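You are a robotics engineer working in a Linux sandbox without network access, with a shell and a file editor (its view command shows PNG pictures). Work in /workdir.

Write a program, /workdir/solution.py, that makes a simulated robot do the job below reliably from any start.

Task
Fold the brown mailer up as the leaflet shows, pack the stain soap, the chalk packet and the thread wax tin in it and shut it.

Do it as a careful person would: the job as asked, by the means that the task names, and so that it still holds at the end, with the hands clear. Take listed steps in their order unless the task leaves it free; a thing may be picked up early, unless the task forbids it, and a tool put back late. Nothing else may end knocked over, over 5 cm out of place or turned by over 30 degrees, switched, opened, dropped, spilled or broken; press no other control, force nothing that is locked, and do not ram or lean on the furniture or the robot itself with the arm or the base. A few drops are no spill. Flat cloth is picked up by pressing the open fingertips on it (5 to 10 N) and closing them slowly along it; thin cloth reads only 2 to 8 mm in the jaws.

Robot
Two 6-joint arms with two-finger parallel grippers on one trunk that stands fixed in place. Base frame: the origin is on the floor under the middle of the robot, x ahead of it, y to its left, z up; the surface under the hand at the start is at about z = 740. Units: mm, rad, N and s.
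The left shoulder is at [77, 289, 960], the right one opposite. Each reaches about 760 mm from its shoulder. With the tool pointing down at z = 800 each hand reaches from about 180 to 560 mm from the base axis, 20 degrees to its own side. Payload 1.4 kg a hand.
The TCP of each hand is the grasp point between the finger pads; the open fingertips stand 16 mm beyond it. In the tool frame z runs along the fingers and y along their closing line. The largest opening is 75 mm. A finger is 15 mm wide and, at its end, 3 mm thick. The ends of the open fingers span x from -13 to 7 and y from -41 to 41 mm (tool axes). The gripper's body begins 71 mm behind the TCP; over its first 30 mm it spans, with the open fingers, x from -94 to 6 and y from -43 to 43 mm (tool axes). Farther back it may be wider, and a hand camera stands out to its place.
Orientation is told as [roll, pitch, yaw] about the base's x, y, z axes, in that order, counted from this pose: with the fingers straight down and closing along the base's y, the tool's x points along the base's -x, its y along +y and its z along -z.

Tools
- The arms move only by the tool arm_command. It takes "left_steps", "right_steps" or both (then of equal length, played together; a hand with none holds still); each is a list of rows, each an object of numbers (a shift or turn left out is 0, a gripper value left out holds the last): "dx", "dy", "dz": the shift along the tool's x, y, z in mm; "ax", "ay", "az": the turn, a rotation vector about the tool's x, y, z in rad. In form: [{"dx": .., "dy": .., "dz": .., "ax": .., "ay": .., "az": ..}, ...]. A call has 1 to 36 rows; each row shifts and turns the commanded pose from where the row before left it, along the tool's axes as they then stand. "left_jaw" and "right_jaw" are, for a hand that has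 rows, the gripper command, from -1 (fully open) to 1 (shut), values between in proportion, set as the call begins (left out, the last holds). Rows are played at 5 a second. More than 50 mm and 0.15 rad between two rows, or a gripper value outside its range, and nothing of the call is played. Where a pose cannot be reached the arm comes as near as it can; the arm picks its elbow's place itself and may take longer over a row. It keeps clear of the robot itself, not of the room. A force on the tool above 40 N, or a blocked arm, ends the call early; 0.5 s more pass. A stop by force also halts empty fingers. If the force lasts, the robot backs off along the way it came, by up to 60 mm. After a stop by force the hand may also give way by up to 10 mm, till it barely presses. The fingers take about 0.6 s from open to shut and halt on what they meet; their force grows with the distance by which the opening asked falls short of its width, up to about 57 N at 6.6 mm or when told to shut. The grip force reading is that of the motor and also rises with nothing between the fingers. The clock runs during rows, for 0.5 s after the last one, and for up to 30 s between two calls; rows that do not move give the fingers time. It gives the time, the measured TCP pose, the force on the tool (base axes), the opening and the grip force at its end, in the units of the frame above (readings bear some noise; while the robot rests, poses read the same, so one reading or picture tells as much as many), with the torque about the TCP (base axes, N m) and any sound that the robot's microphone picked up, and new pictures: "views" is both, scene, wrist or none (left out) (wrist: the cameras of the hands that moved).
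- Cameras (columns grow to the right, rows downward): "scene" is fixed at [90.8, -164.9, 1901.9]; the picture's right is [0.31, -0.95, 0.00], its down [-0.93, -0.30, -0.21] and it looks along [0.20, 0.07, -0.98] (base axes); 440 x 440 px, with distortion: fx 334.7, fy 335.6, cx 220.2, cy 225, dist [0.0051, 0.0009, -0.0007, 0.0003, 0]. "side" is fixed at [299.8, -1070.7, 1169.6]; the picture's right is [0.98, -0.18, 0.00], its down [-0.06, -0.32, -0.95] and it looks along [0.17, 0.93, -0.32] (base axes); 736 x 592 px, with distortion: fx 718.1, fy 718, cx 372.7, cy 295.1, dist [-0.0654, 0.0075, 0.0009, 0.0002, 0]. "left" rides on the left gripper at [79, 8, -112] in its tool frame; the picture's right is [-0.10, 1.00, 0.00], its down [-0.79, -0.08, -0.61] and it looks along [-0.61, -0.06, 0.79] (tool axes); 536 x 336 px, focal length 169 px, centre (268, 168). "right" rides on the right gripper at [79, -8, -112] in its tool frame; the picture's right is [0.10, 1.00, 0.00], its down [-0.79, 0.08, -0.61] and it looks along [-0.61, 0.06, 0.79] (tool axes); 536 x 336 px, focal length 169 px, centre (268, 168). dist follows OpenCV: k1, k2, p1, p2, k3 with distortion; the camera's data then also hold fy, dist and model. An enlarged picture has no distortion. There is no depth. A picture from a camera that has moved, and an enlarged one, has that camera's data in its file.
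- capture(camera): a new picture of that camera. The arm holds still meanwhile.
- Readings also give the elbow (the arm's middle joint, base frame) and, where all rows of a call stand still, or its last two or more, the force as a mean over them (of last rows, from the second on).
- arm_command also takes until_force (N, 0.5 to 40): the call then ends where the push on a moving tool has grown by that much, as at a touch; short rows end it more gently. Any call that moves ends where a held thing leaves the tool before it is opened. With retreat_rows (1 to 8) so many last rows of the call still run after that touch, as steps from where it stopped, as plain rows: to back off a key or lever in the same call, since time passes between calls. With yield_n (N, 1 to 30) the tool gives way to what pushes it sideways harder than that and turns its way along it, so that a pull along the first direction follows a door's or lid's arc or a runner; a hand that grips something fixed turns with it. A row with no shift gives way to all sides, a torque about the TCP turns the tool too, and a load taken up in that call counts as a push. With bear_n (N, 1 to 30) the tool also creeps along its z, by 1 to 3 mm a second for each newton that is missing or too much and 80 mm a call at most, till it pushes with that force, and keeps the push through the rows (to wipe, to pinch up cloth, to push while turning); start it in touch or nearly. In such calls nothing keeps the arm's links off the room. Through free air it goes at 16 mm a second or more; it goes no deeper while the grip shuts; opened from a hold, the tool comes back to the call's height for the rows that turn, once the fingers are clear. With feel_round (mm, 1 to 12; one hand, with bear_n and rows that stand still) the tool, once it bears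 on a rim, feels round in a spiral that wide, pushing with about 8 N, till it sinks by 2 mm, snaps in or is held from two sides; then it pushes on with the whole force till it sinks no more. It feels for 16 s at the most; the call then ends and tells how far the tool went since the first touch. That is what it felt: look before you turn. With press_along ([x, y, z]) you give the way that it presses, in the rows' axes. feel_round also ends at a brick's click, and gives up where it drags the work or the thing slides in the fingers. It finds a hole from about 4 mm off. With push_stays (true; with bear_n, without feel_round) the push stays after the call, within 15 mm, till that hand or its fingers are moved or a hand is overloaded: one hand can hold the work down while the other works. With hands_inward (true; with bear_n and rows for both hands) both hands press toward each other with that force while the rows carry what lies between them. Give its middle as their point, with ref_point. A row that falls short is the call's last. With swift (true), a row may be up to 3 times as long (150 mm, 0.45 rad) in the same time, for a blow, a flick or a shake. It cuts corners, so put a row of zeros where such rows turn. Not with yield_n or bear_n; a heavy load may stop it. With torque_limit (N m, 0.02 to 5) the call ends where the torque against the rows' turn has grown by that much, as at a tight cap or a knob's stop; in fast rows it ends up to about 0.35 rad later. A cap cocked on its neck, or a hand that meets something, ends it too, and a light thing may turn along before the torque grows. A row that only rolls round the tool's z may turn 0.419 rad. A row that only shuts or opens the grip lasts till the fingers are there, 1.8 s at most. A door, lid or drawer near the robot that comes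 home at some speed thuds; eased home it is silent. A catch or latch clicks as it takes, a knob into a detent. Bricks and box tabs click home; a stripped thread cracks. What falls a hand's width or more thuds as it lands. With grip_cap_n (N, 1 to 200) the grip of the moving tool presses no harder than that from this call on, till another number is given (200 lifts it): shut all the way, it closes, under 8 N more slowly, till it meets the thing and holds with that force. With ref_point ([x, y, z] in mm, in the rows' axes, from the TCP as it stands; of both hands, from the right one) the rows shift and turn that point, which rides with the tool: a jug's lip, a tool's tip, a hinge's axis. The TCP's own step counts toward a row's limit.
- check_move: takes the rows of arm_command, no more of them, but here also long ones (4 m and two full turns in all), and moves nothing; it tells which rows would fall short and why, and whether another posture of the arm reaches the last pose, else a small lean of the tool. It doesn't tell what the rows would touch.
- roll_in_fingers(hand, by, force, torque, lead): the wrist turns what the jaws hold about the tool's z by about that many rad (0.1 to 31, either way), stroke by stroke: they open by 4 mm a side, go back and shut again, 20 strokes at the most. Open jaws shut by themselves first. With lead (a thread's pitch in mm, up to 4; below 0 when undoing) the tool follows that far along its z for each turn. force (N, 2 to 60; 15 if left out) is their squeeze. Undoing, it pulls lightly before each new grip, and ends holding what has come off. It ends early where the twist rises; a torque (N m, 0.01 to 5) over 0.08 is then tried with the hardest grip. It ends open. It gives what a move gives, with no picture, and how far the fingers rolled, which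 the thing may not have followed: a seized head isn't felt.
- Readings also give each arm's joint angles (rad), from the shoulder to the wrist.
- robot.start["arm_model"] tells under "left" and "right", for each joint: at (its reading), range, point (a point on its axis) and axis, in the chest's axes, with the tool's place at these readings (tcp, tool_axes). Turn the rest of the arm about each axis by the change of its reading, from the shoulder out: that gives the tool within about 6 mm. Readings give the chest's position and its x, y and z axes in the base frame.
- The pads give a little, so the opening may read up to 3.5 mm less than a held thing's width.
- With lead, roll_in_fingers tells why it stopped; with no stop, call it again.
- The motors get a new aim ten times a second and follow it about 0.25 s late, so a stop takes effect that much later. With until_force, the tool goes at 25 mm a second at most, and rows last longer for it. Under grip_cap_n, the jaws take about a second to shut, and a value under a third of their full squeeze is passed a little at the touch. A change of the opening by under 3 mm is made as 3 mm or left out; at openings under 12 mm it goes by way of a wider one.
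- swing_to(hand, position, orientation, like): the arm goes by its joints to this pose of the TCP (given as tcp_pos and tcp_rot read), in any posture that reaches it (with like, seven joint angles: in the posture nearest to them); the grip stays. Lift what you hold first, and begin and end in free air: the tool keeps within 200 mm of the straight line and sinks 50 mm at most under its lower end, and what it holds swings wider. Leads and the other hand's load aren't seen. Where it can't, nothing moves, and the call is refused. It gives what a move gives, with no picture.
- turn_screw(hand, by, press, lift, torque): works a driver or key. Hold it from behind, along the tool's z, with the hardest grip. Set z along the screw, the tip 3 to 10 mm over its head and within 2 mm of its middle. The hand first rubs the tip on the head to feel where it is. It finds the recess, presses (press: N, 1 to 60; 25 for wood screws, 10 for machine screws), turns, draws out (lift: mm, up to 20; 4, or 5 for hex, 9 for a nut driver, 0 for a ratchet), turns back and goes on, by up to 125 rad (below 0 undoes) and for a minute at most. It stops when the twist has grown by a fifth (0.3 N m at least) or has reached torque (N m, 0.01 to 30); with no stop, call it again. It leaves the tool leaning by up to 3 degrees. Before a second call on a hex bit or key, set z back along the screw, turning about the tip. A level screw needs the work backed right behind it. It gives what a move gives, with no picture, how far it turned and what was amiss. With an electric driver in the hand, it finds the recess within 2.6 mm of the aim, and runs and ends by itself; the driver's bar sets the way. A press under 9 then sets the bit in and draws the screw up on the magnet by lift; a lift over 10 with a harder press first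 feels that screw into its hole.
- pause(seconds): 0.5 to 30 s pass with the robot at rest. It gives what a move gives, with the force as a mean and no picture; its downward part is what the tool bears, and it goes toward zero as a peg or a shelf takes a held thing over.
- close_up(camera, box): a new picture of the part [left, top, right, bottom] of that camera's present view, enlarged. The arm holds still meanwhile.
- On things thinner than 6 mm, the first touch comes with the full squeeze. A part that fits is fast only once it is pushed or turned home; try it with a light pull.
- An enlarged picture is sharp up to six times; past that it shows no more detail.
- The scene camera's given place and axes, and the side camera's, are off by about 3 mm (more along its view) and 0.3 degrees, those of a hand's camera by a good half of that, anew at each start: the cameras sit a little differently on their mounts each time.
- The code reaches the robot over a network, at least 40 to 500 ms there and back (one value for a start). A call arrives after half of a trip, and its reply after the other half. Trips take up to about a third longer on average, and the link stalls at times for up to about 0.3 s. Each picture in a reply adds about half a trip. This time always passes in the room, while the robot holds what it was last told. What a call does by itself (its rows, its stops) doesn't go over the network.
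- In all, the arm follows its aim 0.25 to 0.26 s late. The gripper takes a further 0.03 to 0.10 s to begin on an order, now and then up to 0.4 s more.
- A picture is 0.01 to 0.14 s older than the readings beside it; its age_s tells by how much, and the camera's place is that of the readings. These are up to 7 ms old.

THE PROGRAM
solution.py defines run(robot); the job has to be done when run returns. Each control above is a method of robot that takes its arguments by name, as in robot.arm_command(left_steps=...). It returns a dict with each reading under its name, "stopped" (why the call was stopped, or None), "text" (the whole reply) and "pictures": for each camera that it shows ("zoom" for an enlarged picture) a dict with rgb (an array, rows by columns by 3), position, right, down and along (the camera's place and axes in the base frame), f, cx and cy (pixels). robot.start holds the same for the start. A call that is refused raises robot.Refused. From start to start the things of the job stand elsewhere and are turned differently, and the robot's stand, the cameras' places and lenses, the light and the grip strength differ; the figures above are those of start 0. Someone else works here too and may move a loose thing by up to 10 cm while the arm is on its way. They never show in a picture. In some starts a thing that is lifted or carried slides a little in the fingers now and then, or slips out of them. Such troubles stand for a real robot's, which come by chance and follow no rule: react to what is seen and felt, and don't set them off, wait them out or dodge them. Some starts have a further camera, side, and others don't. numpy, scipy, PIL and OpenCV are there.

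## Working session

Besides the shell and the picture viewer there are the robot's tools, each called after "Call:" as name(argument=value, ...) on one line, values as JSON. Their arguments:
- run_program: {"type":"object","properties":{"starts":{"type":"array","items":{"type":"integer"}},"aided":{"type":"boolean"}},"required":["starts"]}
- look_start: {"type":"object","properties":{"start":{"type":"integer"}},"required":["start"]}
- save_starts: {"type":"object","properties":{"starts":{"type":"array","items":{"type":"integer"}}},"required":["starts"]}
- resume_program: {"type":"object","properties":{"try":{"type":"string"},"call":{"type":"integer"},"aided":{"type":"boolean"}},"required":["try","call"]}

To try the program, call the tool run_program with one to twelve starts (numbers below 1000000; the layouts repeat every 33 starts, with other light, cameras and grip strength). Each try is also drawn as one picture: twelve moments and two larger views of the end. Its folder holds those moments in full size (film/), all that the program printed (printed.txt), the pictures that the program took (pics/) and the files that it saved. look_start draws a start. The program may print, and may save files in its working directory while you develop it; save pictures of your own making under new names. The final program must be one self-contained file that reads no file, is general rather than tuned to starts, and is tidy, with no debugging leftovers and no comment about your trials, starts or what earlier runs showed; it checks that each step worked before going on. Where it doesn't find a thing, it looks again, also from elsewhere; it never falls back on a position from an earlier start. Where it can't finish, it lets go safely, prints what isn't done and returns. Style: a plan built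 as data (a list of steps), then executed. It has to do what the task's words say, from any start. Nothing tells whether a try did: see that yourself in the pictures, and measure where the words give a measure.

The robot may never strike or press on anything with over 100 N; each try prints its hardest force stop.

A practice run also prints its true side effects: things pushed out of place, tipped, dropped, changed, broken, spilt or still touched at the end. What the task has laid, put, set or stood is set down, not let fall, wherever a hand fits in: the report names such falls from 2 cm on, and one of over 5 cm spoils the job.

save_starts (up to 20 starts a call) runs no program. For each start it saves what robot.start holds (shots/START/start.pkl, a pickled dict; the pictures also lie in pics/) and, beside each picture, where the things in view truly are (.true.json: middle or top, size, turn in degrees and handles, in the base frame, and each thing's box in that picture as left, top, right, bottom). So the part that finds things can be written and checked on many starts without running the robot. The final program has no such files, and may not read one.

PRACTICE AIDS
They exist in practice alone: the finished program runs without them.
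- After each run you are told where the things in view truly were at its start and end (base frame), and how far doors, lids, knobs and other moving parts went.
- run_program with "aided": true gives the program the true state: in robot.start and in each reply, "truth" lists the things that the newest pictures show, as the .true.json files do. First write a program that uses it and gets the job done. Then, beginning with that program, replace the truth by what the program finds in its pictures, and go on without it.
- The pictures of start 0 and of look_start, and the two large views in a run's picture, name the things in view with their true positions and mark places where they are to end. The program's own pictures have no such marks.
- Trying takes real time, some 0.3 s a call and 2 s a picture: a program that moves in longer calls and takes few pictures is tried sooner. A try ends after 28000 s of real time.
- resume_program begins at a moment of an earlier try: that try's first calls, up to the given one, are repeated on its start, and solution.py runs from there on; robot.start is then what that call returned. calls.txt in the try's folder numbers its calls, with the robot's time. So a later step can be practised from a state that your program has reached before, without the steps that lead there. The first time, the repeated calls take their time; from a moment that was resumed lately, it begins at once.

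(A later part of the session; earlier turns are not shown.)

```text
truly, parts that move: brown mailer front wall turns from 90 (shut) to 0 (open) degrees: 0 at the start, 0 to 140.7 on the way, 89.4 at the end; brown mailer right front ear turns from 90 (shut) to 0 (open) degrees: -0 at the start, -11.9 to 151.6 on the way, 89.5 at the end; brown mailer left inner wall turns from 90 (shut) to 0 (open) degrees: 0 at the start, 0 to 110.4 on the way, 89.1 at the end; brown mailer left front ear turns from 90 (shut) to 0 (open) degrees: -0 at the start, -11.9 to 154 on the way, 89.5 at the end; brown mailer left wall top turns from 90 (shut) to 0 (open) degrees: 0 at the start, 0 to 98.4 on the way, 90.3 at the end; brown mailer right outer wall turns from 90 (shut) to 0 (open) degrees: 0 at the start, -0.1 to 90.6 on the way, 89.6 at the end; brown mailer left outer wall turns from 90 (shut) to 0 (open) degrees: 0 at the start, -0.1 to 90.4 on the way, 89.6 at the end; brown mailer right wall top turns from 90 (shut) to 0 (open) degrees: 0 at the start, -0.5 to 96.1 on the way, 89.9 at the end
Trouble at 'fold the left ears in': the left front ear stands at 74 degrees.

start 56: the program ran to its end; ended at 1414 s after 683 calls; force stops 0; side effects: none; picture: runs/143_start56/film.png
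truly, at the start (base frame, mm): brown mailer middle [384.0, -153.0, 741.0], turned -76.0 degrees; stain soap middle [401.0, 170.0, 749.0], turned -145.0 degrees; brown mailer inside top [388.0, -152.0, 743.0], turned -76.0 degrees; chalk packet middle [546.0, 219.0, 748.0], turned 99.0 degrees; thread wax tin middle [319.0, -527.0, 748.0], turned 144.0 degrees; brown mailer right front ear middle [324.0, -300.0, 741.0], turned to 0.0 degrees (shut 90.0, open 0.0); brown mailer right outer wall middle [418.0, -287.0, 741.0], turned to 0.0 degrees (shut 90.0, open 0.0); brown mailer front wall middle [291.0, -177.0, 741.0], turned to 0.0 degrees (shut 90.0, open 0.0); brown mailer right wall top middle [428.0, -324.0, 741.0], turned to 0.0 degrees (shut 90.0, open 0.0); brown mailer right inner wall middle [437.0, -360.0, 741.0], turned to 0.0 degrees (shut 90.0, open 0.0); brown mailer right back ear middle [507.0, -253.0, 742.0], turned to 0.0 degrees (shut 90.0, open 0.0); brown mailer back wall middle [477.0, -129.0, 742.0], turned to 0.0 degrees (shut 90.0, open 0.0); brown mailer left front ear middle [261.0, -53.0, 741.0], turned to -0.0 degrees (shut 90.0, open 0.0); brown mailer left outer wall middle [350.0, -20.0, 741.0], turned to 0.0 degrees (shut 90.0, open 0.0); brown mailer right lid wing middle [598.0, -220.0, 741.0], turned to -0.0 degrees (shut 90.0, open 0.0); brown mailer left wall top middle [340.0, 17.0, 741.0], turned to 0.0 degrees (shut 90.0, open 0.0)
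truly, at the end (base frame, mm): brown mailer middle [390.0, -20.0, 741.0], turned -87.0 degrees; stain soap middle [386.0, 41.0, 752.0], turned 179.0 degrees; brown mailer inside top [394.0, -19.0, 743.0], turned -87.0 degrees; chalk packet middle [374.0, -19.0, 751.0], turned 93.0 degrees; thread wax tin middle [421.0, -74.0, 751.0], turned -143.0 degrees; brown mailer right wall top middle [395.0, -120.0, 811.0], turned to 88.6 degrees (shut 90.0, open 0.0); brown mailer left wall top middle [384.0, 80.0, 811.0], turned to 90.3 degrees (shut 90.0, open 0.0); brown mailer right front ear middle [361.0, -121.0, 775.0], turned to 89.5 degrees (shut 90.0, open 0.0); brown mailer right outer wall middle [395.0, -123.0, 776.0], turned to 89.6 degrees (shut 90.0, open 0.0); brown mailer right lid wing middle [396.0, -111.0, 782.0], turned to 91.8 degrees (shut 90.0, open 0.0); brown mailer right inner wall middle [395.0, -116.0, 777.0], turned to 90.8 degrees (shut 90.0, open 0.0); brown mailer left front ear middle [350.0, 79.0, 775.0], turned to 89.5 degrees (shut 90.0, open 0.0); brown mailer left outer wall middle [384.0, 84.0, 776.0], turned to 89.6 degrees (shut 90.0, open 0.0); brown mailer left lid wing middle [386.0, 72.0, 782.0], turned to 90.2 degrees (shut 90.0, open 0.0); brown mailer left inner wall middle [385.0, 77.0, 776.0], turned to 89.1 degrees (shut 90.0, open 0.0); brown mailer right back ear middle [428.0, -118.0, 774.0], turned to 89.6 degrees (shut 90.0, open 0.0)
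truly, parts that move: brown mailer right front ear turns from 90 (shut) to 0 (open) degrees: 0 at the start, -13.1 to 146.6 on the way, 89.5 at the end; brown mailer right outer wall turns from 90 (shut) to 0 (open) degrees: 0 at the start, -0.1 to 90.5 on the way, 89.6 at the end; brown mailer front wall turns from 90 (shut) to 0 (open) degrees: 0 at the start, -1.4 to 141.3 on the way, 89.4 at the end; brown mailer right wall top turns from 90 (shut) to 0 (open) degrees: 0 at the start, -0.5 to 90.8 on the way, 88.6 at the end; brown mailer right inner wall turns from 90 (shut) to 0 (open) degrees: 0 at the start, 0 to 110.9 on the way, 90.8 at the end; brown mailer right back ear turns from 90 (shut) to 0 (open) degrees: 0 at the start, -22.2 to 156.7 on the way, 89.6 at the end; brown mailer back wall turns from 90 (shut) to 0 (open) degrees: 0 at the start, -0.1 to 145.7 on the way, 90.8 at the end; brown mailer left front ear turns from 90 (shut) to 0 (open) degrees: -0 at the start, -13.1 to 152.4 on the way, 89.5 at the end

start 57: the program ran to its end; ended at 1468 s after 683 calls; force stops 0; side effects: none; picture: runs/143_start57/film.png
truly, at the start (base frame, mm): brown mailer middle [437.0, 11.0, 741.0], turned -87.0 degrees; stain soap middle [369.0, 384.0, 749.0], turned -90.0 degrees; brown mailer inside top [441.0, 11.0, 743.0], turned -87.0 degrees; chalk packet middle [560.0, 234.0, 748.0], turned 16.0 degrees; thread wax tin middle [403.0, -336.0, 748.0], turned 58.0 degrees; brown mailer left front ear middle [335.0, 133.0, 741.0], turned to -0.0 degrees (shut 90.0, open 0.0); brown mailer left inner wall middle [425.0, 224.0, 741.0], turned to 0.0 degrees (shut 90.0, open 0.0); brown mailer left wall top middle [427.0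, 186.0, 741.0], turned to 0.0 degrees (shut 90.0, open 0.0); brown mailer left outer wall middle [429.0, 149.0, 741.0], turned to 0.0 degrees (shut 90.0, open 0.0); brown mailer front wall middle [342.0, 5.0, 741.0], turned to 0.0 degrees (shut 90.0, open 0.0); brown mailer right front ear middle [350.0, -122.0, 741.0], turned to -0.0 degrees (shut 90.0, open 0.0); brown mailer left back ear middle [524.0, 143.0, 741.0], turned to 0.0 degrees (shut 90.0, open 0.0); brown mailer right outer wall middle [445.0, -127.0, 741.0], turned to 0.0 degrees (shut 90.0, open 0.0); brown mailer right wall top middle [447.0, -165.0, 741.0], turned to 0.0 degrees (shut 90.0, open 0.0); brown mailer back wall middle [533.0, 16.0, 741.0], turned to -0.0 degrees (shut 90.0, open 0.0); brown mailer right inner wall middle [449.0, -202.0, 741.0], turned to 0.0 degrees (shut 90.0, open 0.0)
truly, at the end (base frame, mm): brown mailer middle [387.0, -6.0, 741.0], turned -87.0 degrees; stain soap middle [386.0, 52.0, 752.0], turned -178.0 degrees; brown mailer inside top [391.0, -6.0, 743.0], turned -87.0 degrees; chalk packet middle [370.0, -7.0, 751.0], turned 3.0 degrees; thread wax tin middle [419.0, -58.0, 751.0], turned 65.0 degrees; brown mailer right wall top middle [392.0, -106.0, 811.0], turned to 89.4 degrees (shut 90.0, open 0.0); brown mailer left wall top middle [382.0, 94.0, 810.0], turned to 90.8 degrees (shut 90.0, open 0.0); brown mailer right front ear middle [358.0, -108.0, 775.0], turned to 89.5 degrees (shut 90.0, open 0.0); brown mailer left front ear middle [348.0, 92.0, 775.0], turned to 89.8 degrees (shut 90.0, open 0.0); brown mailer right outer wall middle [393.0, -109.0, 776.0], turned to 89.6 degrees (shut 90.0, open 0.0); brown mailer right lid wing middle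 [393.0, -97.0, 782.0], turned to 91.5 degrees (shut 90.0, open 0.0); brown mailer left outer wall middle [382.0, 97.0, 776.0], turned to 89.6 degrees (shut 90.0, open 0.0); brown mailer left lid wing middle [383.0, 86.0, 782.0], turned to 91.0 degrees (shut 90.0, open 0.0); brown mailer right inner wall middle [392.0, -102.0, 777.0], turned to 90.0 degrees (shut 90.0, open 0.0); brown mailer left inner wall middle [382.0, 90.0, 776.0], turned to 88.6 degrees (shut 90.0, open 0.0); brown mailer left back ear middle [415.0, 96.0, 774.0], turned to 89.6 degrees (shut 90.0, open 0.0)
truly, parts that move: brown mailer left front ear turns from 90 (shut) to 0 (open) degrees: -0 at the start, -21.1 to 158 on the way, 89.8 at the end; brown mailer left inner wall turns from 90 (shut) to 0 (open) degrees: 0 at the start, -0.1 to 111.7 on the way, 88.6 at the end; brown mailer left wall top turns from 90 (shut) to 0 (open) degrees: 0 at the start, 0 to 98.5 on the way, 90.8 at the end; brown mailer left outer wall turns from 90 (shut) to 0 (open) degrees: 0 at the start, -0.1 to 90.4 on the way, 89.6 at the end; brown mailer front wall turns from 90 (shut) to 0 (open) degrees: 0 at the start, -0.9 to 144.1 on the way, 89.3 at the end; brown mailer right front ear turns from 90 (shut) to 0 (open) degrees: -0 at the start, -21.1 to 149.1 on the way, 89.5 at the end; brown mailer left back ear turns from 90 (shut) to 0 (open) degrees: 0 at the start, -17.6 to 152.7 on the way, 89.6 at the end; brown mailer right outer wall turns from 90 (shut) to 0 (open) degrees: 0 at the start, -0.2 to 90.4 on the way, 89.6 at the end

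start 58: the program ran to its end; ended at 1379 s after 711 calls; force stops 0; side effects: none; picture: runs/143_start58/film.png
truly, at the start (base frame, mm): brown mailer middle [396.0, -81.0, 741.0], turned 160.0 degrees; stain soap middle [301.0, 224.0, 749.0], turned -137.0 degrees; brown mailer inside top [394.0, -84.0, 743.0], turned 160.0 degrees; chalk packet middle [571.0, 97.0, 748.0], turned -39.0 degrees; thread wax tin middle [586.0, -401.0, 748.0], turned -12.0 degrees; brown mailer back wall middle [363.0, -171.0, 741.0], turned to -0.0 degrees (shut 90.0, open 0.0); brown mailer lid middle [332.0, -260.0, 741.0], turned to -0.0 degrees (shut 90.0, open 0.0); brown mailer right back ear middle [244.0, -127.0, 741.0], turned to 0.0 degrees (shut 90.0, open 0.0); brown mailer left back ear middle [484.0, -213.0, 741.0], turned to 0.0 degrees (shut 90.0, open 0.0); brown mailer right lid wing middle [220.0, -221.0, 741.0], turned to 0.0 degrees (shut 90.0, open 0.0); brown mailer right front ear middle [307.0, 51.0, 741.0], turned to -0.0 degrees (shut 90.0, open 0.0); brown mailer left lid wing middle [442.0, -300.0, 741.0], turned to 0.0 degrees (shut 90.0, open 0.0); brown mailer right outer wall middle [266.0, -34.0, 741.0], turned to 0.0 degrees (shut 90.0, open 0.0); brown mailer right wall top middle [230.0, -22.0, 741.0], turned to 0.0 degrees (shut 90.0, open 0.0); brown mailer left outer wall middle [526.0, -127.0, 741.0], turned to 0.0 degrees (shut 90.0, open 0.0); brown mailer right inner wall middle [195.0, -9.0, 741.0], turned to 0.0 degrees (shut 90.0, open 0.0)
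truly, at the end (base frame, mm): brown mailer middle [366.0, 2.0, 741.0], turned -93.0 degrees; stain soap middle [370.0, 58.0, 752.0], turned 175.0 degrees; brown mailer inside top [370.0, 2.0, 743.0], turned -93.0 degrees; chalk packet middle [347.0, 1.0, 751.0], turned -4.0 degrees; thread wax tin middle [390.0, -54.0, 751.0], turned -4.0 degrees; brown mailer left wall top middle [372.0, 102.0, 810.0], turned to 90.9 degrees (shut 90.0, open 0.0); brown mailer right wall top middle [361.0, -98.0, 811.0], turned to 82.0 degrees (shut 90.0, open 0.0); brown mailer left front ear middle [337.0, 104.0, 775.0], turned to 89.5 degrees (shut 90.0, open 0.0); brown mailer right front ear middle [327.0, -96.0, 775.0], turned to 89.6 degrees (shut 90.0, open 0.0); brown mailer left outer wall middle [372.0, 105.0, 776.0], turned to 89.6 degrees (shut 90.0, open 0.0); brown mailer left lid wing middle [372.0, 93.0, 782.0], turned to 91.3 degrees (shut 90.0, open 0.0); brown mailer left inner wall middle [371.0, 98.0, 776.0], turned to 88.5 degrees (shut 90.0, open 0.0); brown mailer right outer wall middle [361.0, -101.0, 776.0], turned to 89.7 degrees (shut 90.0, open 0.0); brown mailer right lid wing middle [363.0, -89.0, 782.0], turned to 90.9 degrees (shut 90.0, open 0.0); brown mailer right inner wall middle [361.0, -94.0, 777.0], turned to 97.3 degrees (shut 90.0, open 0.0); brown mailer left back ear middle [405.0, 100.0, 774.0], turned to 89.6 degrees (shut 90.0, open 0.0)
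truly, parts that move: brown mailer back wall turns from 90 (shut) to 0 (open) degrees: -0 at the start, -0 to 146.2 on the way, 90.8 at the end; brown mailer lid turns from 90 (shut) to 0 (open) degrees: -0 at the start, -11.6 to 91.4 on the way, 91.4 at the end; brown mailer right back ear turns from 90 (shut) to 0 (open) degrees: 0 at the start, -23.7 to 153.3 on the way, 89.6 at the end; brown mailer left back ear turns from 90 (shut) to 0 (open) degrees: 0 at the start, -23.7 to 157.8 on the way, 89.6 at the end; brown mailer right lid wing turns from 90 (shut) to 0 (open) degrees: 0 at the start, -0.1 to 168.8 on the way, 90.9 at the end; brown mailer right front ear turns from 90 (shut) to 0 (open) degrees: -0 at the start, -11.1 to 153.6 on the way, 89.6 at the end; brown mailer left lid wing turns from 90 (shut) to 0 (open) degrees: 0 at the start, -0.1 to 169.1 on the way, 91.3 at the end; brown mailer right outer wall turns from 90 (shut) to 0 (open) degrees: 0 at the start, -0.1 to 90.5 on the way, 89.7 at the end

start 59: the program ran to its end; ended at 1405 s after 653 calls; force stops 0; side effects: none; picture: runs/143_start59/film.png
truly, at the start (base frame, mm): brown mailer middle [434.0, -42.0, 741.0], turned -76.0 degrees; stain soap middle [577.0, 238.0, 749.0], turned 111.0 degrees; brown mailer inside top [438.0, -41.0, 743.0], turned -76.0 degrees; chalk packet middle [472.0, 366.0, 748.0], turned 100.0 degrees; thread wax tin middle [561.0, -466.0, 748.0], turned -8.0 degrees; brown mailer right front ear middle [374.0, -189.0, 741.0], turned to -0.0 degrees (shut 90.0, open 0.0); brown mailer left inner wall middle [382.0, 165.0, 741.0], turned to 0.0 degrees (shut 90.0, open 0.0); brown mailer left wall top middle [391.0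, 129.0, 741.0], turned to 0.0 degrees (shut 90.0, open 0.0); brown mailer left outer wall middle [401.0, 92.0, 741.0], turned to 0.0 degrees (shut 90.0, open 0.0); brown mailer front wall middle [341.0, -65.0, 741.0], turned to 0.0 degrees (shut 90.0, open 0.0); brown mailer right outer wall middle [468.0, -176.0, 741.0], turned to 0.0 degrees (shut 90.0, open 0.0); brown mailer left front ear middle [311.0, 59.0, 741.0], turned to -0.0 degrees (shut 90.0, open 0.0); brown mailer right wall top middle [477.0, -212.0, 741.0], turned to 0.0 degrees (shut 90.0, open 0.0); brown mailer right inner wall middle [486.0, -248.0, 741.0], turned to 0.0 degrees (shut 90.0, open 0.0); brown mailer left back ear middle [495.0, 105.0, 741.0], turned to 0.0 degrees (shut 90.0, open 0.0); brown mailer right back ear middle [557.0, -142.0, 741.0], turned to 0.0 degrees (shut 90.0, open 0.0)
truly, at the end (base frame, mm): brown mailer middle [408.0, -4.0, 741.0], turned -89.0 degrees; stain soap middle [414.0, 55.0, 752.0], turned 177.0 degrees; brown mailer inside top [412.0, -4.0, 743.0], turned -89.0 degrees; chalk packet middle [394.0, -6.0, 751.0], turned 91.0 degrees; thread wax tin middle [443.0, -57.0, 751.0], turned 12.0 degrees; brown mailer right wall top middle [410.0, -104.0, 811.0], turned to 89.7 degrees (shut 90.0, open 0.0); brown mailer left wall top middle [407.0, 96.0, 810.0], turned to 90.8 degrees (shut 90.0, open 0.0); brown mailer right front ear middle [376.0, -105.0, 775.0], turned to 89.5 degrees (shut 90.0, open 0.0); brown mailer left front ear middle [373.0, 96.0, 775.0], turned to 89.5 degrees (shut 90.0, open 0.0); brown mailer right outer wall middle [410.0, -108.0, 776.0], turned to 89.6 degrees (shut 90.0, open 0.0); brown mailer left outer wall middle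 [407.0, 99.0, 776.0], turned to 89.6 degrees (shut 90.0, open 0.0); brown mailer right lid wing middle [411.0, -96.0, 782.0], turned to 91.2 degrees (shut 90.0, open 0.0); brown mailer left lid wing middle [408.0, 88.0, 782.0], turned to 90.2 degrees (shut 90.0, open 0.0); brown mailer right inner wall middle [410.0, -100.0, 777.0], turned to 89.7 degrees (shut 90.0, open 0.0); brown mailer left inner wall middle [407.0, 92.0, 776.0], turned to 88.6 degrees (shut 90.0, open 0.0); brown mailer right back ear middle [443.0, -104.0, 774.0], turned to 89.6 degrees (shut 90.0, open 0.0)
truly, parts that move: brown mailer right front ear turns from 90 (shut) to 0 (open) degrees: -0 at the start, -13 to 154.4 on the way, 89.5 at the end; brown mailer left inner wall turns from 90 (shut) to 0 (open) degrees: 0 at the start, -0.1 to 107.3 on the way, 88.6 at the end; brown mailer left wall top turns from 90 (shut) to 0 (open) degrees: 0 at the start, 0 to 98.7 on the way, 90.8 at the end; brown mailer left outer wall turns from 90 (shut) to 0 (open) degrees: 0 at the start, -0.1 to 90.4 on the way, 89.6 at the end; brown mailer front wall turns from 90 (shut) to 0 (open) degrees: 0 at the start, 0 to 141.2 on the way, 89.3 at the end; brown mailer right outer wall turns from 90 (shut) to 0 (open) degrees: 0 at the start, -0.1 to 90.5 on the way, 89.6 at the end; brown mailer left front ear turns from 90 (shut) to 0 (open) degrees: -0 at the start, -13 to 152.7 on the way, 89.5 at the end; brown mailer right wall top turns from 90 (shut) to 0 (open) degrees: 0 at the start, -0.4 to 91.9 on the way, 89.7 at the end

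start 60: the program ran to its end; ended at 1497 s after 721 calls; force stops 0; side effects: none; picture: runs/143_start60/film.png
truly, at the start (base frame, mm): brown mailer middle [364.0, -108.0, 741.0], turned -75.0 degrees; stain soap middle [440.0, 239.0, 749.0], turned -112.0 degrees; brown mailer inside top [368.0, -107.0, 743.0], turned -75.0 degrees; chalk packet middle [312.0, 200.0, 748.0], turned 11.0 degrees; thread wax tin middle [222.0, -368.0, 748.0], turned -176.0 degrees; brown mailer right outer wall middle [400.0, -241.0, 741.0], turned to 0.0 degrees (shut 90.0, open 0.0); brown mailer right front ear middle [306.0, -256.0, 741.0], turned to -0.0 degrees (shut 90.0, open 0.0); brown mailer left inner wall middle [307.0, 98.0, 741.0], turned to 0.0 degrees (shut 90.0, open 0.0); brown mailer front wall middle [271.0, -133.0, 741.0], turned to 0.0 degrees (shut 90.0, open 0.0); brown mailer left wall top middle [317.0, 62.0, 741.0], turned to 0.0 degrees (shut 90.0, open 0.0); brown mailer right wall top middle [410.0, -277.0, 741.0], turned to 0.0 degrees (shut 90.0, open 0.0); brown mailer left outer wall middle [327.0, 25.0, 741.0], turned to 0.0 degrees (shut 90.0, open 0.0); brown mailer right inner wall middle [420.0, -313.0, 741.0], turned to 0.0 degrees (shut 90.0, open 0.0); brown mailer right back ear middle [489.0, -206.0, 741.0], turned to 0.0 degrees (shut 90.0, open 0.0); brown mailer left back ear middle [421.0, 40.0, 741.0], turned to 0.0 degrees (shut 90.0, open 0.0); brown mailer back wall middle [456.0, -82.0, 741.0], turned to -0.0 degrees (shut 90.0, open 0.0)
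truly, at the end (base frame, mm): brown mailer middle [367.0, -13.0, 741.0], turned -88.0 degrees; stain soap middle [368.0, 45.0, 752.0], turned -180.0 degrees; brown mailer inside top [371.0, -13.0, 743.0], turned -88.0 degrees; chalk packet middle [351.0, -14.0, 751.0], turned 1.0 degrees; thread wax tin middle [403.0, -66.0, 751.0], turned -153.0 degrees; brown mailer right wall top middle [370.0, -113.0, 811.0], turned to 89.3 degrees (shut 90.0, open 0.0); brown mailer left wall top middle [365.0, 87.0, 810.0], turned to 92.7 degrees (shut 90.0, open 0.0); brown mailer right front ear middle [336.0, -114.0, 775.0], turned to 89.5 degrees (shut 90.0, open 0.0); brown mailer right outer wall middle [370.0, -117.0, 776.0], turned to 89.6 degrees (shut 90.0, open 0.0); brown mailer right lid wing middle [371.0, -105.0, 782.0], turned to 91.1 degrees (shut 90.0, open 0.0); brown mailer left front ear middle [331.0, 86.0, 775.0], turned to 89.9 degrees (shut 90.0, open 0.0); brown mailer right inner wall middle [370.0, -110.0, 777.0], turned to 90.1 degrees (shut 90.0, open 0.0); brown mailer left outer wall middle [365.0, 90.0, 776.0], turned to 89.6 degrees (shut 90.0, open 0.0); brown mailer left lid wing middle [366.0, 78.0, 782.0], turned to 91.3 degrees (shut 90.0, open 0.0); brown mailer left inner wall middle [365.0, 83.0, 776.0], turned to 86.7 degrees (shut 90.0, open 0.0); brown mailer right back ear middle [404.0, -112.0, 774.0], turned to 89.6 degrees (shut 90.0, open 0.0)
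truly, parts that move: brown mailer right outer wall turns from 90 (shut) to 0 (open) degrees: 0 at the start, -0.1 to 90.6 on the way, 89.6 at the end; brown mailer right front ear turns from 90 (shut) to 0 (open) degrees: -0 at the start, -19.7 to 146.5 on the way, 89.5 at the end; brown mailer left inner wall turns from 90 (shut) to 0 (open) degrees: 0 at the start, -0.1 to 110.1 on the way, 86.7 at the end; brown mailer front wall turns from 90 (shut) to 0 (open) degrees: 0 at the start, -2.5 to 143.6 on the way, 89.4 at the end; brown mailer left wall top turns from 90 (shut) to 0 (open) degrees: 0 at the start, -0.1 to 98.4 on the way, 92.7 at the end; brown mailer right wall top turns from 90 (shut) to 0 (open) degrees: 0 at the start, -0.5 to 97 on the way, 89.3 at the end; brown mailer left outer wall turns from 90 (shut) to 0 (open) degrees: 0 at the start, -0.1 to 90.4 on the way, 89.6 at the end; brown mailer right inner wall turns from 90 (shut) to 0 (open) degrees: 0 at the start, 0 to 112 on the way, 90.1 at the end
Trouble at 'fold the left ears in': the left front ear stands at 73 degrees.

start 61: the program ran to its end; ended at 1327 s after 744 calls; force stops 0; side effects: none; picture: runs/143_start61/film.png
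truly, at the start (base frame, mm): brown mailer middle [389.0, -210.0, 741.0], turned 141.0 degrees; stain soap middle [411.0, 41.0, 749.0], turned -168.0 degrees; brown mailer inside top [387.0, -213.0, 743.0], turned 141.0 degrees; chalk packet middle [504.0, 206.0, 748.0], turned 2.0 degrees; thread wax tin middle [469.0, -541.0, 748.0], turned 55.0 degrees; brown mailer back wall middle [328.0, -284.0, 741.0], turned to -0.0 degrees (shut 90.0, open 0.0); brown mailer right back ear middle [231.0, -202.0, 741.0], turned to 0.0 degrees (shut 90.0, open 0.0); brown mailer lid middle [268.0, -357.0, 741.0], turned to -0.0 degrees (shut 90.0, open 0.0); brown mailer right outer wall middle [283.0, -122.0, 741.0], turned to 0.0 degrees (shut 90.0, open 0.0); brown mailer right lid wing middle [177.0, -282.0, 741.0], turned to 0.0 degrees (shut 90.0, open 0.0); brown mailer right wall top middle [253.0, -98.0, 741.0], turned to 0.0 degrees (shut 90.0, open 0.0); brown mailer left back ear middle [428.0, -364.0, 741.0], turned to 0.0 degrees (shut 90.0, open 0.0); brown mailer front wall middle [450.0, -136.0, 741.0], turned to 0.0 degrees (shut 90.0, open 0.0); brown mailer left lid wing middle [359.0, -432.0, 741.0], turned to 0.0 degrees (shut 90.0, open 0.0); brown mailer left outer wall middle [496.0, -298.0, 741.0], turned to 0.0 degrees (shut 90.0, open 0.0); brown mailer right inner wall middle [225.0, -75.0, 741.0], turned to 0.0 degrees (shut 90.0, open 0.0)
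truly, at the end (base frame, mm): brown mailer middle [385.0, 4.0, 741.0], turned -90.0 degrees; stain soap middle [389.0, 64.0, 752.0], turned 175.0 degrees; brown mailer inside top [389.0, 4.0, 743.0], turned -90.0 degrees; chalk packet middle [368.0, 4.0, 751.0], turned -91.0 degrees; thread wax tin middle [410.0, -50.0, 751.0], turned 85.0 degrees; brown mailer left wall top middle [384.0, 104.0, 810.0], turned to 90.5 degrees (shut 90.0, open 0.0); brown mailer right wall top middle [385.0, -96.0, 811.0], turned to 88.8 degrees (shut 90.0, open 0.0); brown mailer left front ear middle [350.0, 104.0, 775.0], turned to 89.5 degrees (shut 90.0, open 0.0); brown mailer right front ear middle [351.0, -96.0, 775.0], turned to 89.5 degrees (shut 90.0, open 0.0); brown mailer left outer wall middle [384.0, 108.0, 776.0], turned to 89.6 degrees (shut 90.0, open 0.0); brown mailer left lid wing middle [386.0, 96.0, 782.0], turned to 89.8 degrees (shut 90.0, open 0.0); brown mailer right outer wall middle [385.0, -99.0, 776.0], turned to 89.6 degrees (shut 90.0, open 0.0); brown mailer left inner wall middle [384.0, 100.0, 776.0], turned to 88.9 degrees (shut 90.0, open 0.0); brown mailer right lid wing middle [386.0, -88.0, 782.0], turned to 91.0 degrees (shut 90.0, open 0.0); brown mailer right inner wall middle [385.0, -92.0, 777.0], turned to 90.6 degrees (shut 90.0, open 0.0); brown mailer left back ear middle [418.0, 104.0, 774.0], turned to 89.6 degrees (shut 90.0, open 0.0)
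truly, parts that move: brown mailer back wall turns from 90 (shut) to 0 (open) degrees: -0 at the start, -0.1 to 146.1 on the way, 90.8 at the end; brown mailer right back ear turns from 90 (shut) to 0 (open) degrees: 0 at the start, -23.5 to 151.9 on the way, 89.6 at the end; brown mailer lid turns from 90 (shut) to 0 (open) degrees: -0 at the start, -12.1 to 91.4 on the way, 91.4 at the end; brown mailer right outer wall turns from 90 (shut) to 0 (open) degrees: 0 at the start, -0.1 to 90.5 on the way, 89.6 at the end; brown mailer right lid wing turns from 90 (shut) to 0 (open) degrees: 0 at the start, 0 to 168.9 on the way, 91 at the end; brown mailer right wall top turns from 90 (shut) to 0 (open) degrees: 0 at the start, -0.5 to 93.3 on the way, 88.8 at the end; brown mailer left back ear turns from 90 (shut) to 0 (open) degrees: 0 at the start, -23.5 to 160.7 on the way, 89.6 at the end; brown mailer front wall turns from 90 (shut) to 0 (open) degrees: 0 at the start, -1.8 to 140.3 on the way, 89.5 at the end
Trouble at 'fold the right ears in': the right front ear stands at 75 degrees.
Trouble at 'fold the left ears in': the left front ear stands at 76 degrees.

start 62: the program ran to its end; ended at 1439 s after 768 calls; force stops 0; side effects: none; picture: runs/143_start62/film.png
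truly, at the start (base frame, mm): brown mailer middle [472.0, 50.0, 741.0], turned -177.0 degrees; stain soap middle [282.0, 207.0, 749.0], turned 7.0 degrees; brown mailer inside top [472.0, 46.0, 743.0], turned -177.0 degrees; chalk packet middle [607.0, 304.0, 748.0], turned 103.0 degrees; thread wax tin middle [374.0, -365.0, 748.0], turned 36.0 degrees; brown mailer right lid wing middle [363.0, -147.0, 741.0], turned to 0.0 degrees (shut 90.0, open 0.0); brown mailer right back ear middle [349.0, -51.0, 741.0], turned to 0.0 degrees (shut 90.0, open 0.0); brown mailer right wall top middle [296.0, 42.0, 741.0], turned to 0.0 degrees (shut 90.0, open 0.0); brown mailer right outer wall middle [334.0, 43.0, 741.0], turned to 0.0 degrees (shut 90.0, open 0.0); brown mailer right inner wall middle [259.0, 40.0, 741.0], turned to 0.0 degrees (shut 90.0, open 0.0); brown mailer lid middle [480.0, -141.0, 741.0], turned to -0.0 degrees (shut 90.0, open 0.0); brown mailer right front ear middle [340.0, 138.0, 741.0], turned to -0.0 degrees (shut 90.0, open 0.0); brown mailer back wall middle [476.0, -47.0, 741.0], turned to -0.0 degrees (shut 90.0, open 0.0); brown mailer tuck flap middle [484.0, -231.0, 741.0], turned to -0.0 degrees (shut 90.0, open 0.0); brown mailer front wall middle [467.0, 145.0, 741.0], turned to 0.0 degrees (shut 90.0, open 0.0); brown mailer left lid wing middle [598.0, -136.0, 741.0], turned to 0.0 degrees (shut 90.0, open 0.0)
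truly, at the end (base frame, mm): brown mailer middle [375.0, -7.0, 741.0], turned -86.0 degrees; stain soap middle [374.0, 52.0, 752.0], turned 0.0 degrees; brown mailer inside top [379.0, -7.0, 743.0], turned -86.0 degrees; chalk packet middle [359.0, -11.0, 751.0], turned 94.0 degrees; thread wax tin middle [405.0, -60.0, 751.0], turned 102.0 degrees; brown mailer right wall top middle [382.0, -107.0, 811.0], turned to 88.6 degrees (shut 90.0, open 0.0); brown mailer left wall top middle [369.0, 93.0, 811.0], turned to 90.2 degrees (shut 90.0, open 0.0); brown mailer right front ear middle [348.0, -109.0, 775.0], turned to 89.5 degrees (shut 90.0, open 0.0); brown mailer left front ear middle [335.0, 90.0, 775.0], turned to 89.5 degrees (shut 90.0, open 0.0); brown mailer left outer wall middle [369.0, 96.0, 776.0], turned to 89.6 degrees (shut 90.0, open 0.0); brown mailer right outer wall middle [382.0, -111.0, 776.0], turned to 89.6 degrees (shut 90.0, open 0.0); brown mailer right lid wing middle [382.0, -99.0, 782.0], turned to 90.6 degrees (shut 90.0, open 0.0); brown mailer left lid wing middle [370.0, 84.0, 782.0], turned to 91.0 degrees (shut 90.0, open 0.0); brown mailer right inner wall middle [382.0, -103.0, 777.0], turned to 90.8 degrees (shut 90.0, open 0.0); brown mailer left inner wall middle [369.0, 89.0, 776.0], turned to 89.2 degrees (shut 90.0, open 0.0); brown mailer left back ear middle [402.0, 95.0, 774.0], turned to 89.6 degrees (shut 90.0, open 0.0)
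truly, parts that move: brown mailer right lid wing turns from 90 (shut) to 0 (open) degrees: 0 at the start, 0 to 168 on the way, 90.6 at the end; brown mailer right back ear turns from 90 (shut) to 0 (open) degrees: 0 at the start, -23.2 to 155.8 on the way, 89.6 at the end; brown mailer right wall top turns from 90 (shut) to 0 (open) degrees: 0 at the start, -0.5 to 94.2 on the way, 88.6 at the end; brown mailer right outer wall turns from 90 (shut) to 0 (open) degrees: 0 at the start, -0.1 to 90.6 on the way, 89.6 at the end; brown mailer right inner wall turns from 90 (shut) to 0 (open) degrees: 0 at the start, 0 to 110.6 on the way, 90.8 at the end; brown mailer lid turns from 90 (shut) to 0 (open) degrees: -0 at the start, -11.5 to 91.2 on the way, 91.2 at the end; brown mailer right front ear turns from 90 (shut) to 0 (open) degrees: -0 at the start, -16.5 to 155.3 on the way, 89.5 at the end; brown mailer back wall turns from 90 (shut) to 0 (open) degrees: -0 at the start, -0.1 to 146 on the way, 91 at the end
Trouble at 'fold the right ears in': the right front ear stands at 76 degrees.
Trouble at 'fold the left ears in': the left front ear stands at 73 degrees.
Trouble at 'pack the thread wax tin': the thread wax tin is not between the fingers.

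start 63: the program ran to its end; ended at 1240 s after 714 calls; force stops 0; side effects: none; picture: runs/143_start63/film.png
truly, at the start (base frame, mm): brown mailer middle [445.0, -82.0, 741.0], turned 92.0 degrees; stain soap middle [234.0, 212.0, 749.0], turned 75.0 degrees; brown mailer inside top [441.0, -82.0, 743.0], turned 92.0 degrees; chalk packet middle [336.0, 290.0, 748.0], turned 115.0 degrees; thread wax tin middle [323.0, -316.0, 748.0], turned -172.0 degrees; brown mailer left lid wing middle [257.0, -206.0, 741.0], turned to 0.0 degrees (shut 90.0, open 0.0); brown mailer left back ear middle [354.0, -212.0, 741.0], turned to 0.0 degrees (shut 90.0, open 0.0); brown mailer lid middle [254.0, -88.0, 741.0], turned to -0.0 degrees (shut 90.0, open 0.0); brown mailer back wall middle [348.0, -85.0, 741.0], turned to -0.0 degrees (shut 90.0, open 0.0); brown mailer right back ear middle [346.0, 43.0, 741.0], turned to 0.0 degrees (shut 90.0, open 0.0); brown mailer right lid wing middle [250.0, 30.0, 741.0], turned to 0.0 degrees (shut 90.0, open 0.0); brown mailer right inner wall middle [438.0, 131.0, 741.0], turned to 0.0 degrees (shut 90.0, open 0.0); brown mailer tuck flap middle [164.0, -91.0, 741.0], turned to -0.0 degrees (shut 90.0, open 0.0); brown mailer right wall top middle [439.0, 94.0, 741.0], turned to 0.0 degrees (shut 90.0, open 0.0); brown mailer right outer wall middle [440.0, 56.0, 741.0], turned to 0.0 degrees (shut 90.0, open 0.0); brown mailer left outer wall middle [449.0, -220.0, 741.0], turned to 0.0 degrees (shut 90.0, open 0.0)
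truly, at the end (base frame, mm): brown mailer middle [380.0, -14.0, 741.0], turned -85.0 degrees; stain soap middle [378.0, 45.0, 752.0], turned 1.0 degrees; brown mailer inside top [384.0, -14.0, 743.0], turned -85.0 degrees; chalk packet middle [371.0, -17.0, 751.0], turned 94.0 degrees; thread wax tin middle [416.0, -65.0, 751.0], turned -163.0 degrees; brown mailer right wall top middle [388.0, -114.0, 811.0], turned to 89.6 degrees (shut 90.0, open 0.0); brown mailer left wall top middle [371.0, 86.0, 810.0], turned to 90.9 degrees (shut 90.0, open 0.0); brown mailer right front ear middle [354.0, -117.0, 775.0], turned to 89.5 degrees (shut 90.0, open 0.0); brown mailer right outer wall middle [388.0, -117.0, 776.0], turned to 89.6 degrees (shut 90.0, open 0.0); brown mailer right lid wing middle [389.0, -105.0, 782.0], turned to 90.3 degrees (shut 90.0, open 0.0); brown mailer right inner wall middle [388.0, -110.0, 777.0], turned to 89.8 degrees (shut 90.0, open 0.0); brown mailer left front ear middle [337.0, 83.0, 775.0], turned to 89.5 degrees (shut 90.0, open 0.0); brown mailer left outer wall middle [371.0, 89.0, 776.0], turned to 89.6 degrees (shut 90.0, open 0.0); brown mailer left lid wing middle [373.0, 78.0, 782.0], turned to 89.8 degrees (shut 90.0, open 0.0); brown mailer left inner wall middle [372.0, 82.0, 776.0], turned to 88.5 degrees (shut 90.0, open 0.0); brown mailer right back ear middle [422.0, -111.0, 774.0], turned to 89.6 degrees (shut 90.0, open 0.0)
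truly, parts that move: brown mailer left lid wing turns from 90 (shut) to 0 (open) degrees: 0 at the start, 0 to 167.9 on the way, 89.8 at the end; brown mailer left back ear turns from 90 (shut) to 0 (open) degrees: 0 at the start, -24 to 160 on the way, 89.6 at the end; brown mailer lid turns from 90 (shut) to 0 (open) degrees: -0 at the start, -13 to 91.5 on the way, 91.5 at the end; brown mailer back wall turns from 90 (shut) to 0 (open) degrees: -0 at the start, -0.1 to 146.3 on the way, 90.7 at the end; brown mailer right back ear turns from 90 (shut) to 0 (open) degrees: 0 at the start, -24 to 152.1 on the way, 89.6 at the end; brown mailer right lid wing turns from 90 (shut) to 0 (open) degrees: 0 at the start, 0 to 168.6 on the way, 90.3 at the end; brown mailer right inner wall turns from 90 (shut) to 0 (open) degrees: 0 at the start, -0.1 to 109.8 on the way, 89.8 at the end; brown mailer tuck flap turns from 90 (shut) to 0 (open) degrees: -0 at the start, -0.5 to 126.2 on the way, 88.1 at the end

start 64: the program ran to its end; ended at 1326 s after 739 calls; force stops 0; side effects: none; picture: runs/143_start64/film.png
truly, at the start (base frame, mm): brown mailer middle [440.0, -158.0, 741.0], turned 51.0 degrees; stain soap middle [466.0, 312.0, 749.0], turned 175.0 degrees; brown mailer inside top [437.0, -155.0, 743.0], turned 51.0 degrees; chalk packet middle [687.0, -16.0, 748.0], turned 134.0 degrees; thread wax tin middle [420.0, -449.0, 748.0], turned 168.0 degrees; brown mailer right lid wing middle [365.0, 54.0, 741.0], turned to 0.0 degrees (shut 90.0, open 0.0); brown mailer tuck flap middle [221.0, 18.0, 741.0], turned to -0.0 degrees (shut 90.0, open 0.0); brown mailer lid middle [292.0, -39.0, 741.0], turned to -0.0 degrees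 (shut 90.0, open 0.0); brown mailer right back ear middle [446.0, 1.0, 741.0], turned to 0.0 degrees (shut 90.0, open 0.0); brown mailer left back ear middle [287.0, -198.0, 741.0], turned to 0.0 degrees (shut 90.0, open 0.0); brown mailer left outer wall middle [354.0, -265.0, 741.0], turned to 0.0 degrees (shut 90.0, open 0.0); brown mailer left wall top middle [330.0, -295.0, 741.0], turned to 0.0 degrees (shut 90.0, open 0.0); brown mailer left inner wall middle [307.0, -324.0, 741.0], turned to 0.0 degrees (shut 90.0, open 0.0); brown mailer back wall middle [365.0, -98.0, 741.0], turned to -0.0 degrees (shut 90.0, open 0.0); brown mailer left lid wing middle [218.0, -130.0, 741.0], turned to 0.0 degrees (shut 90.0, open 0.0); brown mailer left front ear middle [434.0, -317.0, 741.0], turned to -0.0 degrees (shut 90.0, open 0.0)
truly, at the end (base frame, mm): brown mailer middle [386.0, 15.0, 741.0], turned -89.0 degrees; stain soap middle [386.0, 73.0, 752.0], turned 179.0 degrees; brown mailer inside top [390.0, 15.0, 743.0], turned -89.0 degrees; chalk packet middle [365.0, 11.0, 751.0], turned 90.0 degrees; thread wax tin middle [414.0, -39.0, 751.0], turned -168.0 degrees; brown mailer left wall top middle [385.0, 115.0, 810.0], turned to 90.7 degrees (shut 90.0, open 0.0); brown mailer right wall top middle [387.0, -85.0, 811.0], turned to 88.6 degrees (shut 90.0, open 0.0); brown mailer left front ear middle [351.0, 115.0, 775.0], turned to 89.5 degrees (shut 90.0, open 0.0); brown mailer left outer wall middle [385.0, 119.0, 776.0], turned to 89.6 degrees (shut 90.0, open 0.0); brown mailer left lid wing middle [386.0, 107.0, 782.0], turned to 90.6 degrees (shut 90.0, open 0.0); brown mailer left inner wall middle [385.0, 112.0, 776.0], turned to 88.7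 degrees (shut 90.0, open 0.0); brown mailer right front ear middle [352.0, -85.0, 775.0], turned to 89.5 degrees (shut 90.0, open 0.0); brown mailer right outer wall middle [387.0, -88.0, 776.0], turned to 89.6 degrees (shut 90.0, open 0.0); brown mailer right lid wing middle [388.0, -77.0, 782.0], turned to 90.0 degrees (shut 90.0, open 0.0); brown mailer right inner wall middle [387.0, -81.0, 777.0], turned to 90.8 degrees (shut 90.0, open 0.0); brown mailer left back ear middle [418.0, 116.0, 774.0], turned to 89.6 degrees (shut 90.0, open 0.0)
truly, parts that move: brown mailer right lid wing turns from 90 (shut) to 0 (open) degrees: 0 at the start, 0 to 168.5 on the way, 90 at the end; brown mailer tuck flap turns from 90 (shut) to 0 (open) degrees: -0 at the start, -0 to 118.7 on the way, 88.2 at the end; brown mailer lid turns from 90 (shut) to 0 (open) degrees: -0 at the start, -12.1 to 91.4 on the way, 91.4 at the end; brown mailer right back ear turns from 90 (shut) to 0 (open) degrees: 0 at the start, -22.8 to 150.8 on the way, 89.6 at the end; brown mailer left back ear turns from 90 (shut) to 0 (open) degrees: 0 at the start, -22.8 to 151.8 on the way, 89.6 at the end; brown mailer left outer wall turns from 90 (shut) to 0 (open) degrees: 0 at the start, -0.1 to 90.4 on the way, 89.6 at the end; brown mailer left wall top turns from 90 (shut) to 0 (open) degrees: 0 at the start, -0.1 to 99.2 on the way, 90.7 at the end; brown mailer left inner wall turns from 90 (shut) to 0 (open) degrees: 0 at the start, -0.1 to 109.9 on the way, 88.7 at the end
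Trouble at 'clear the table round the blank': the stain soap is not between the fingers.
```

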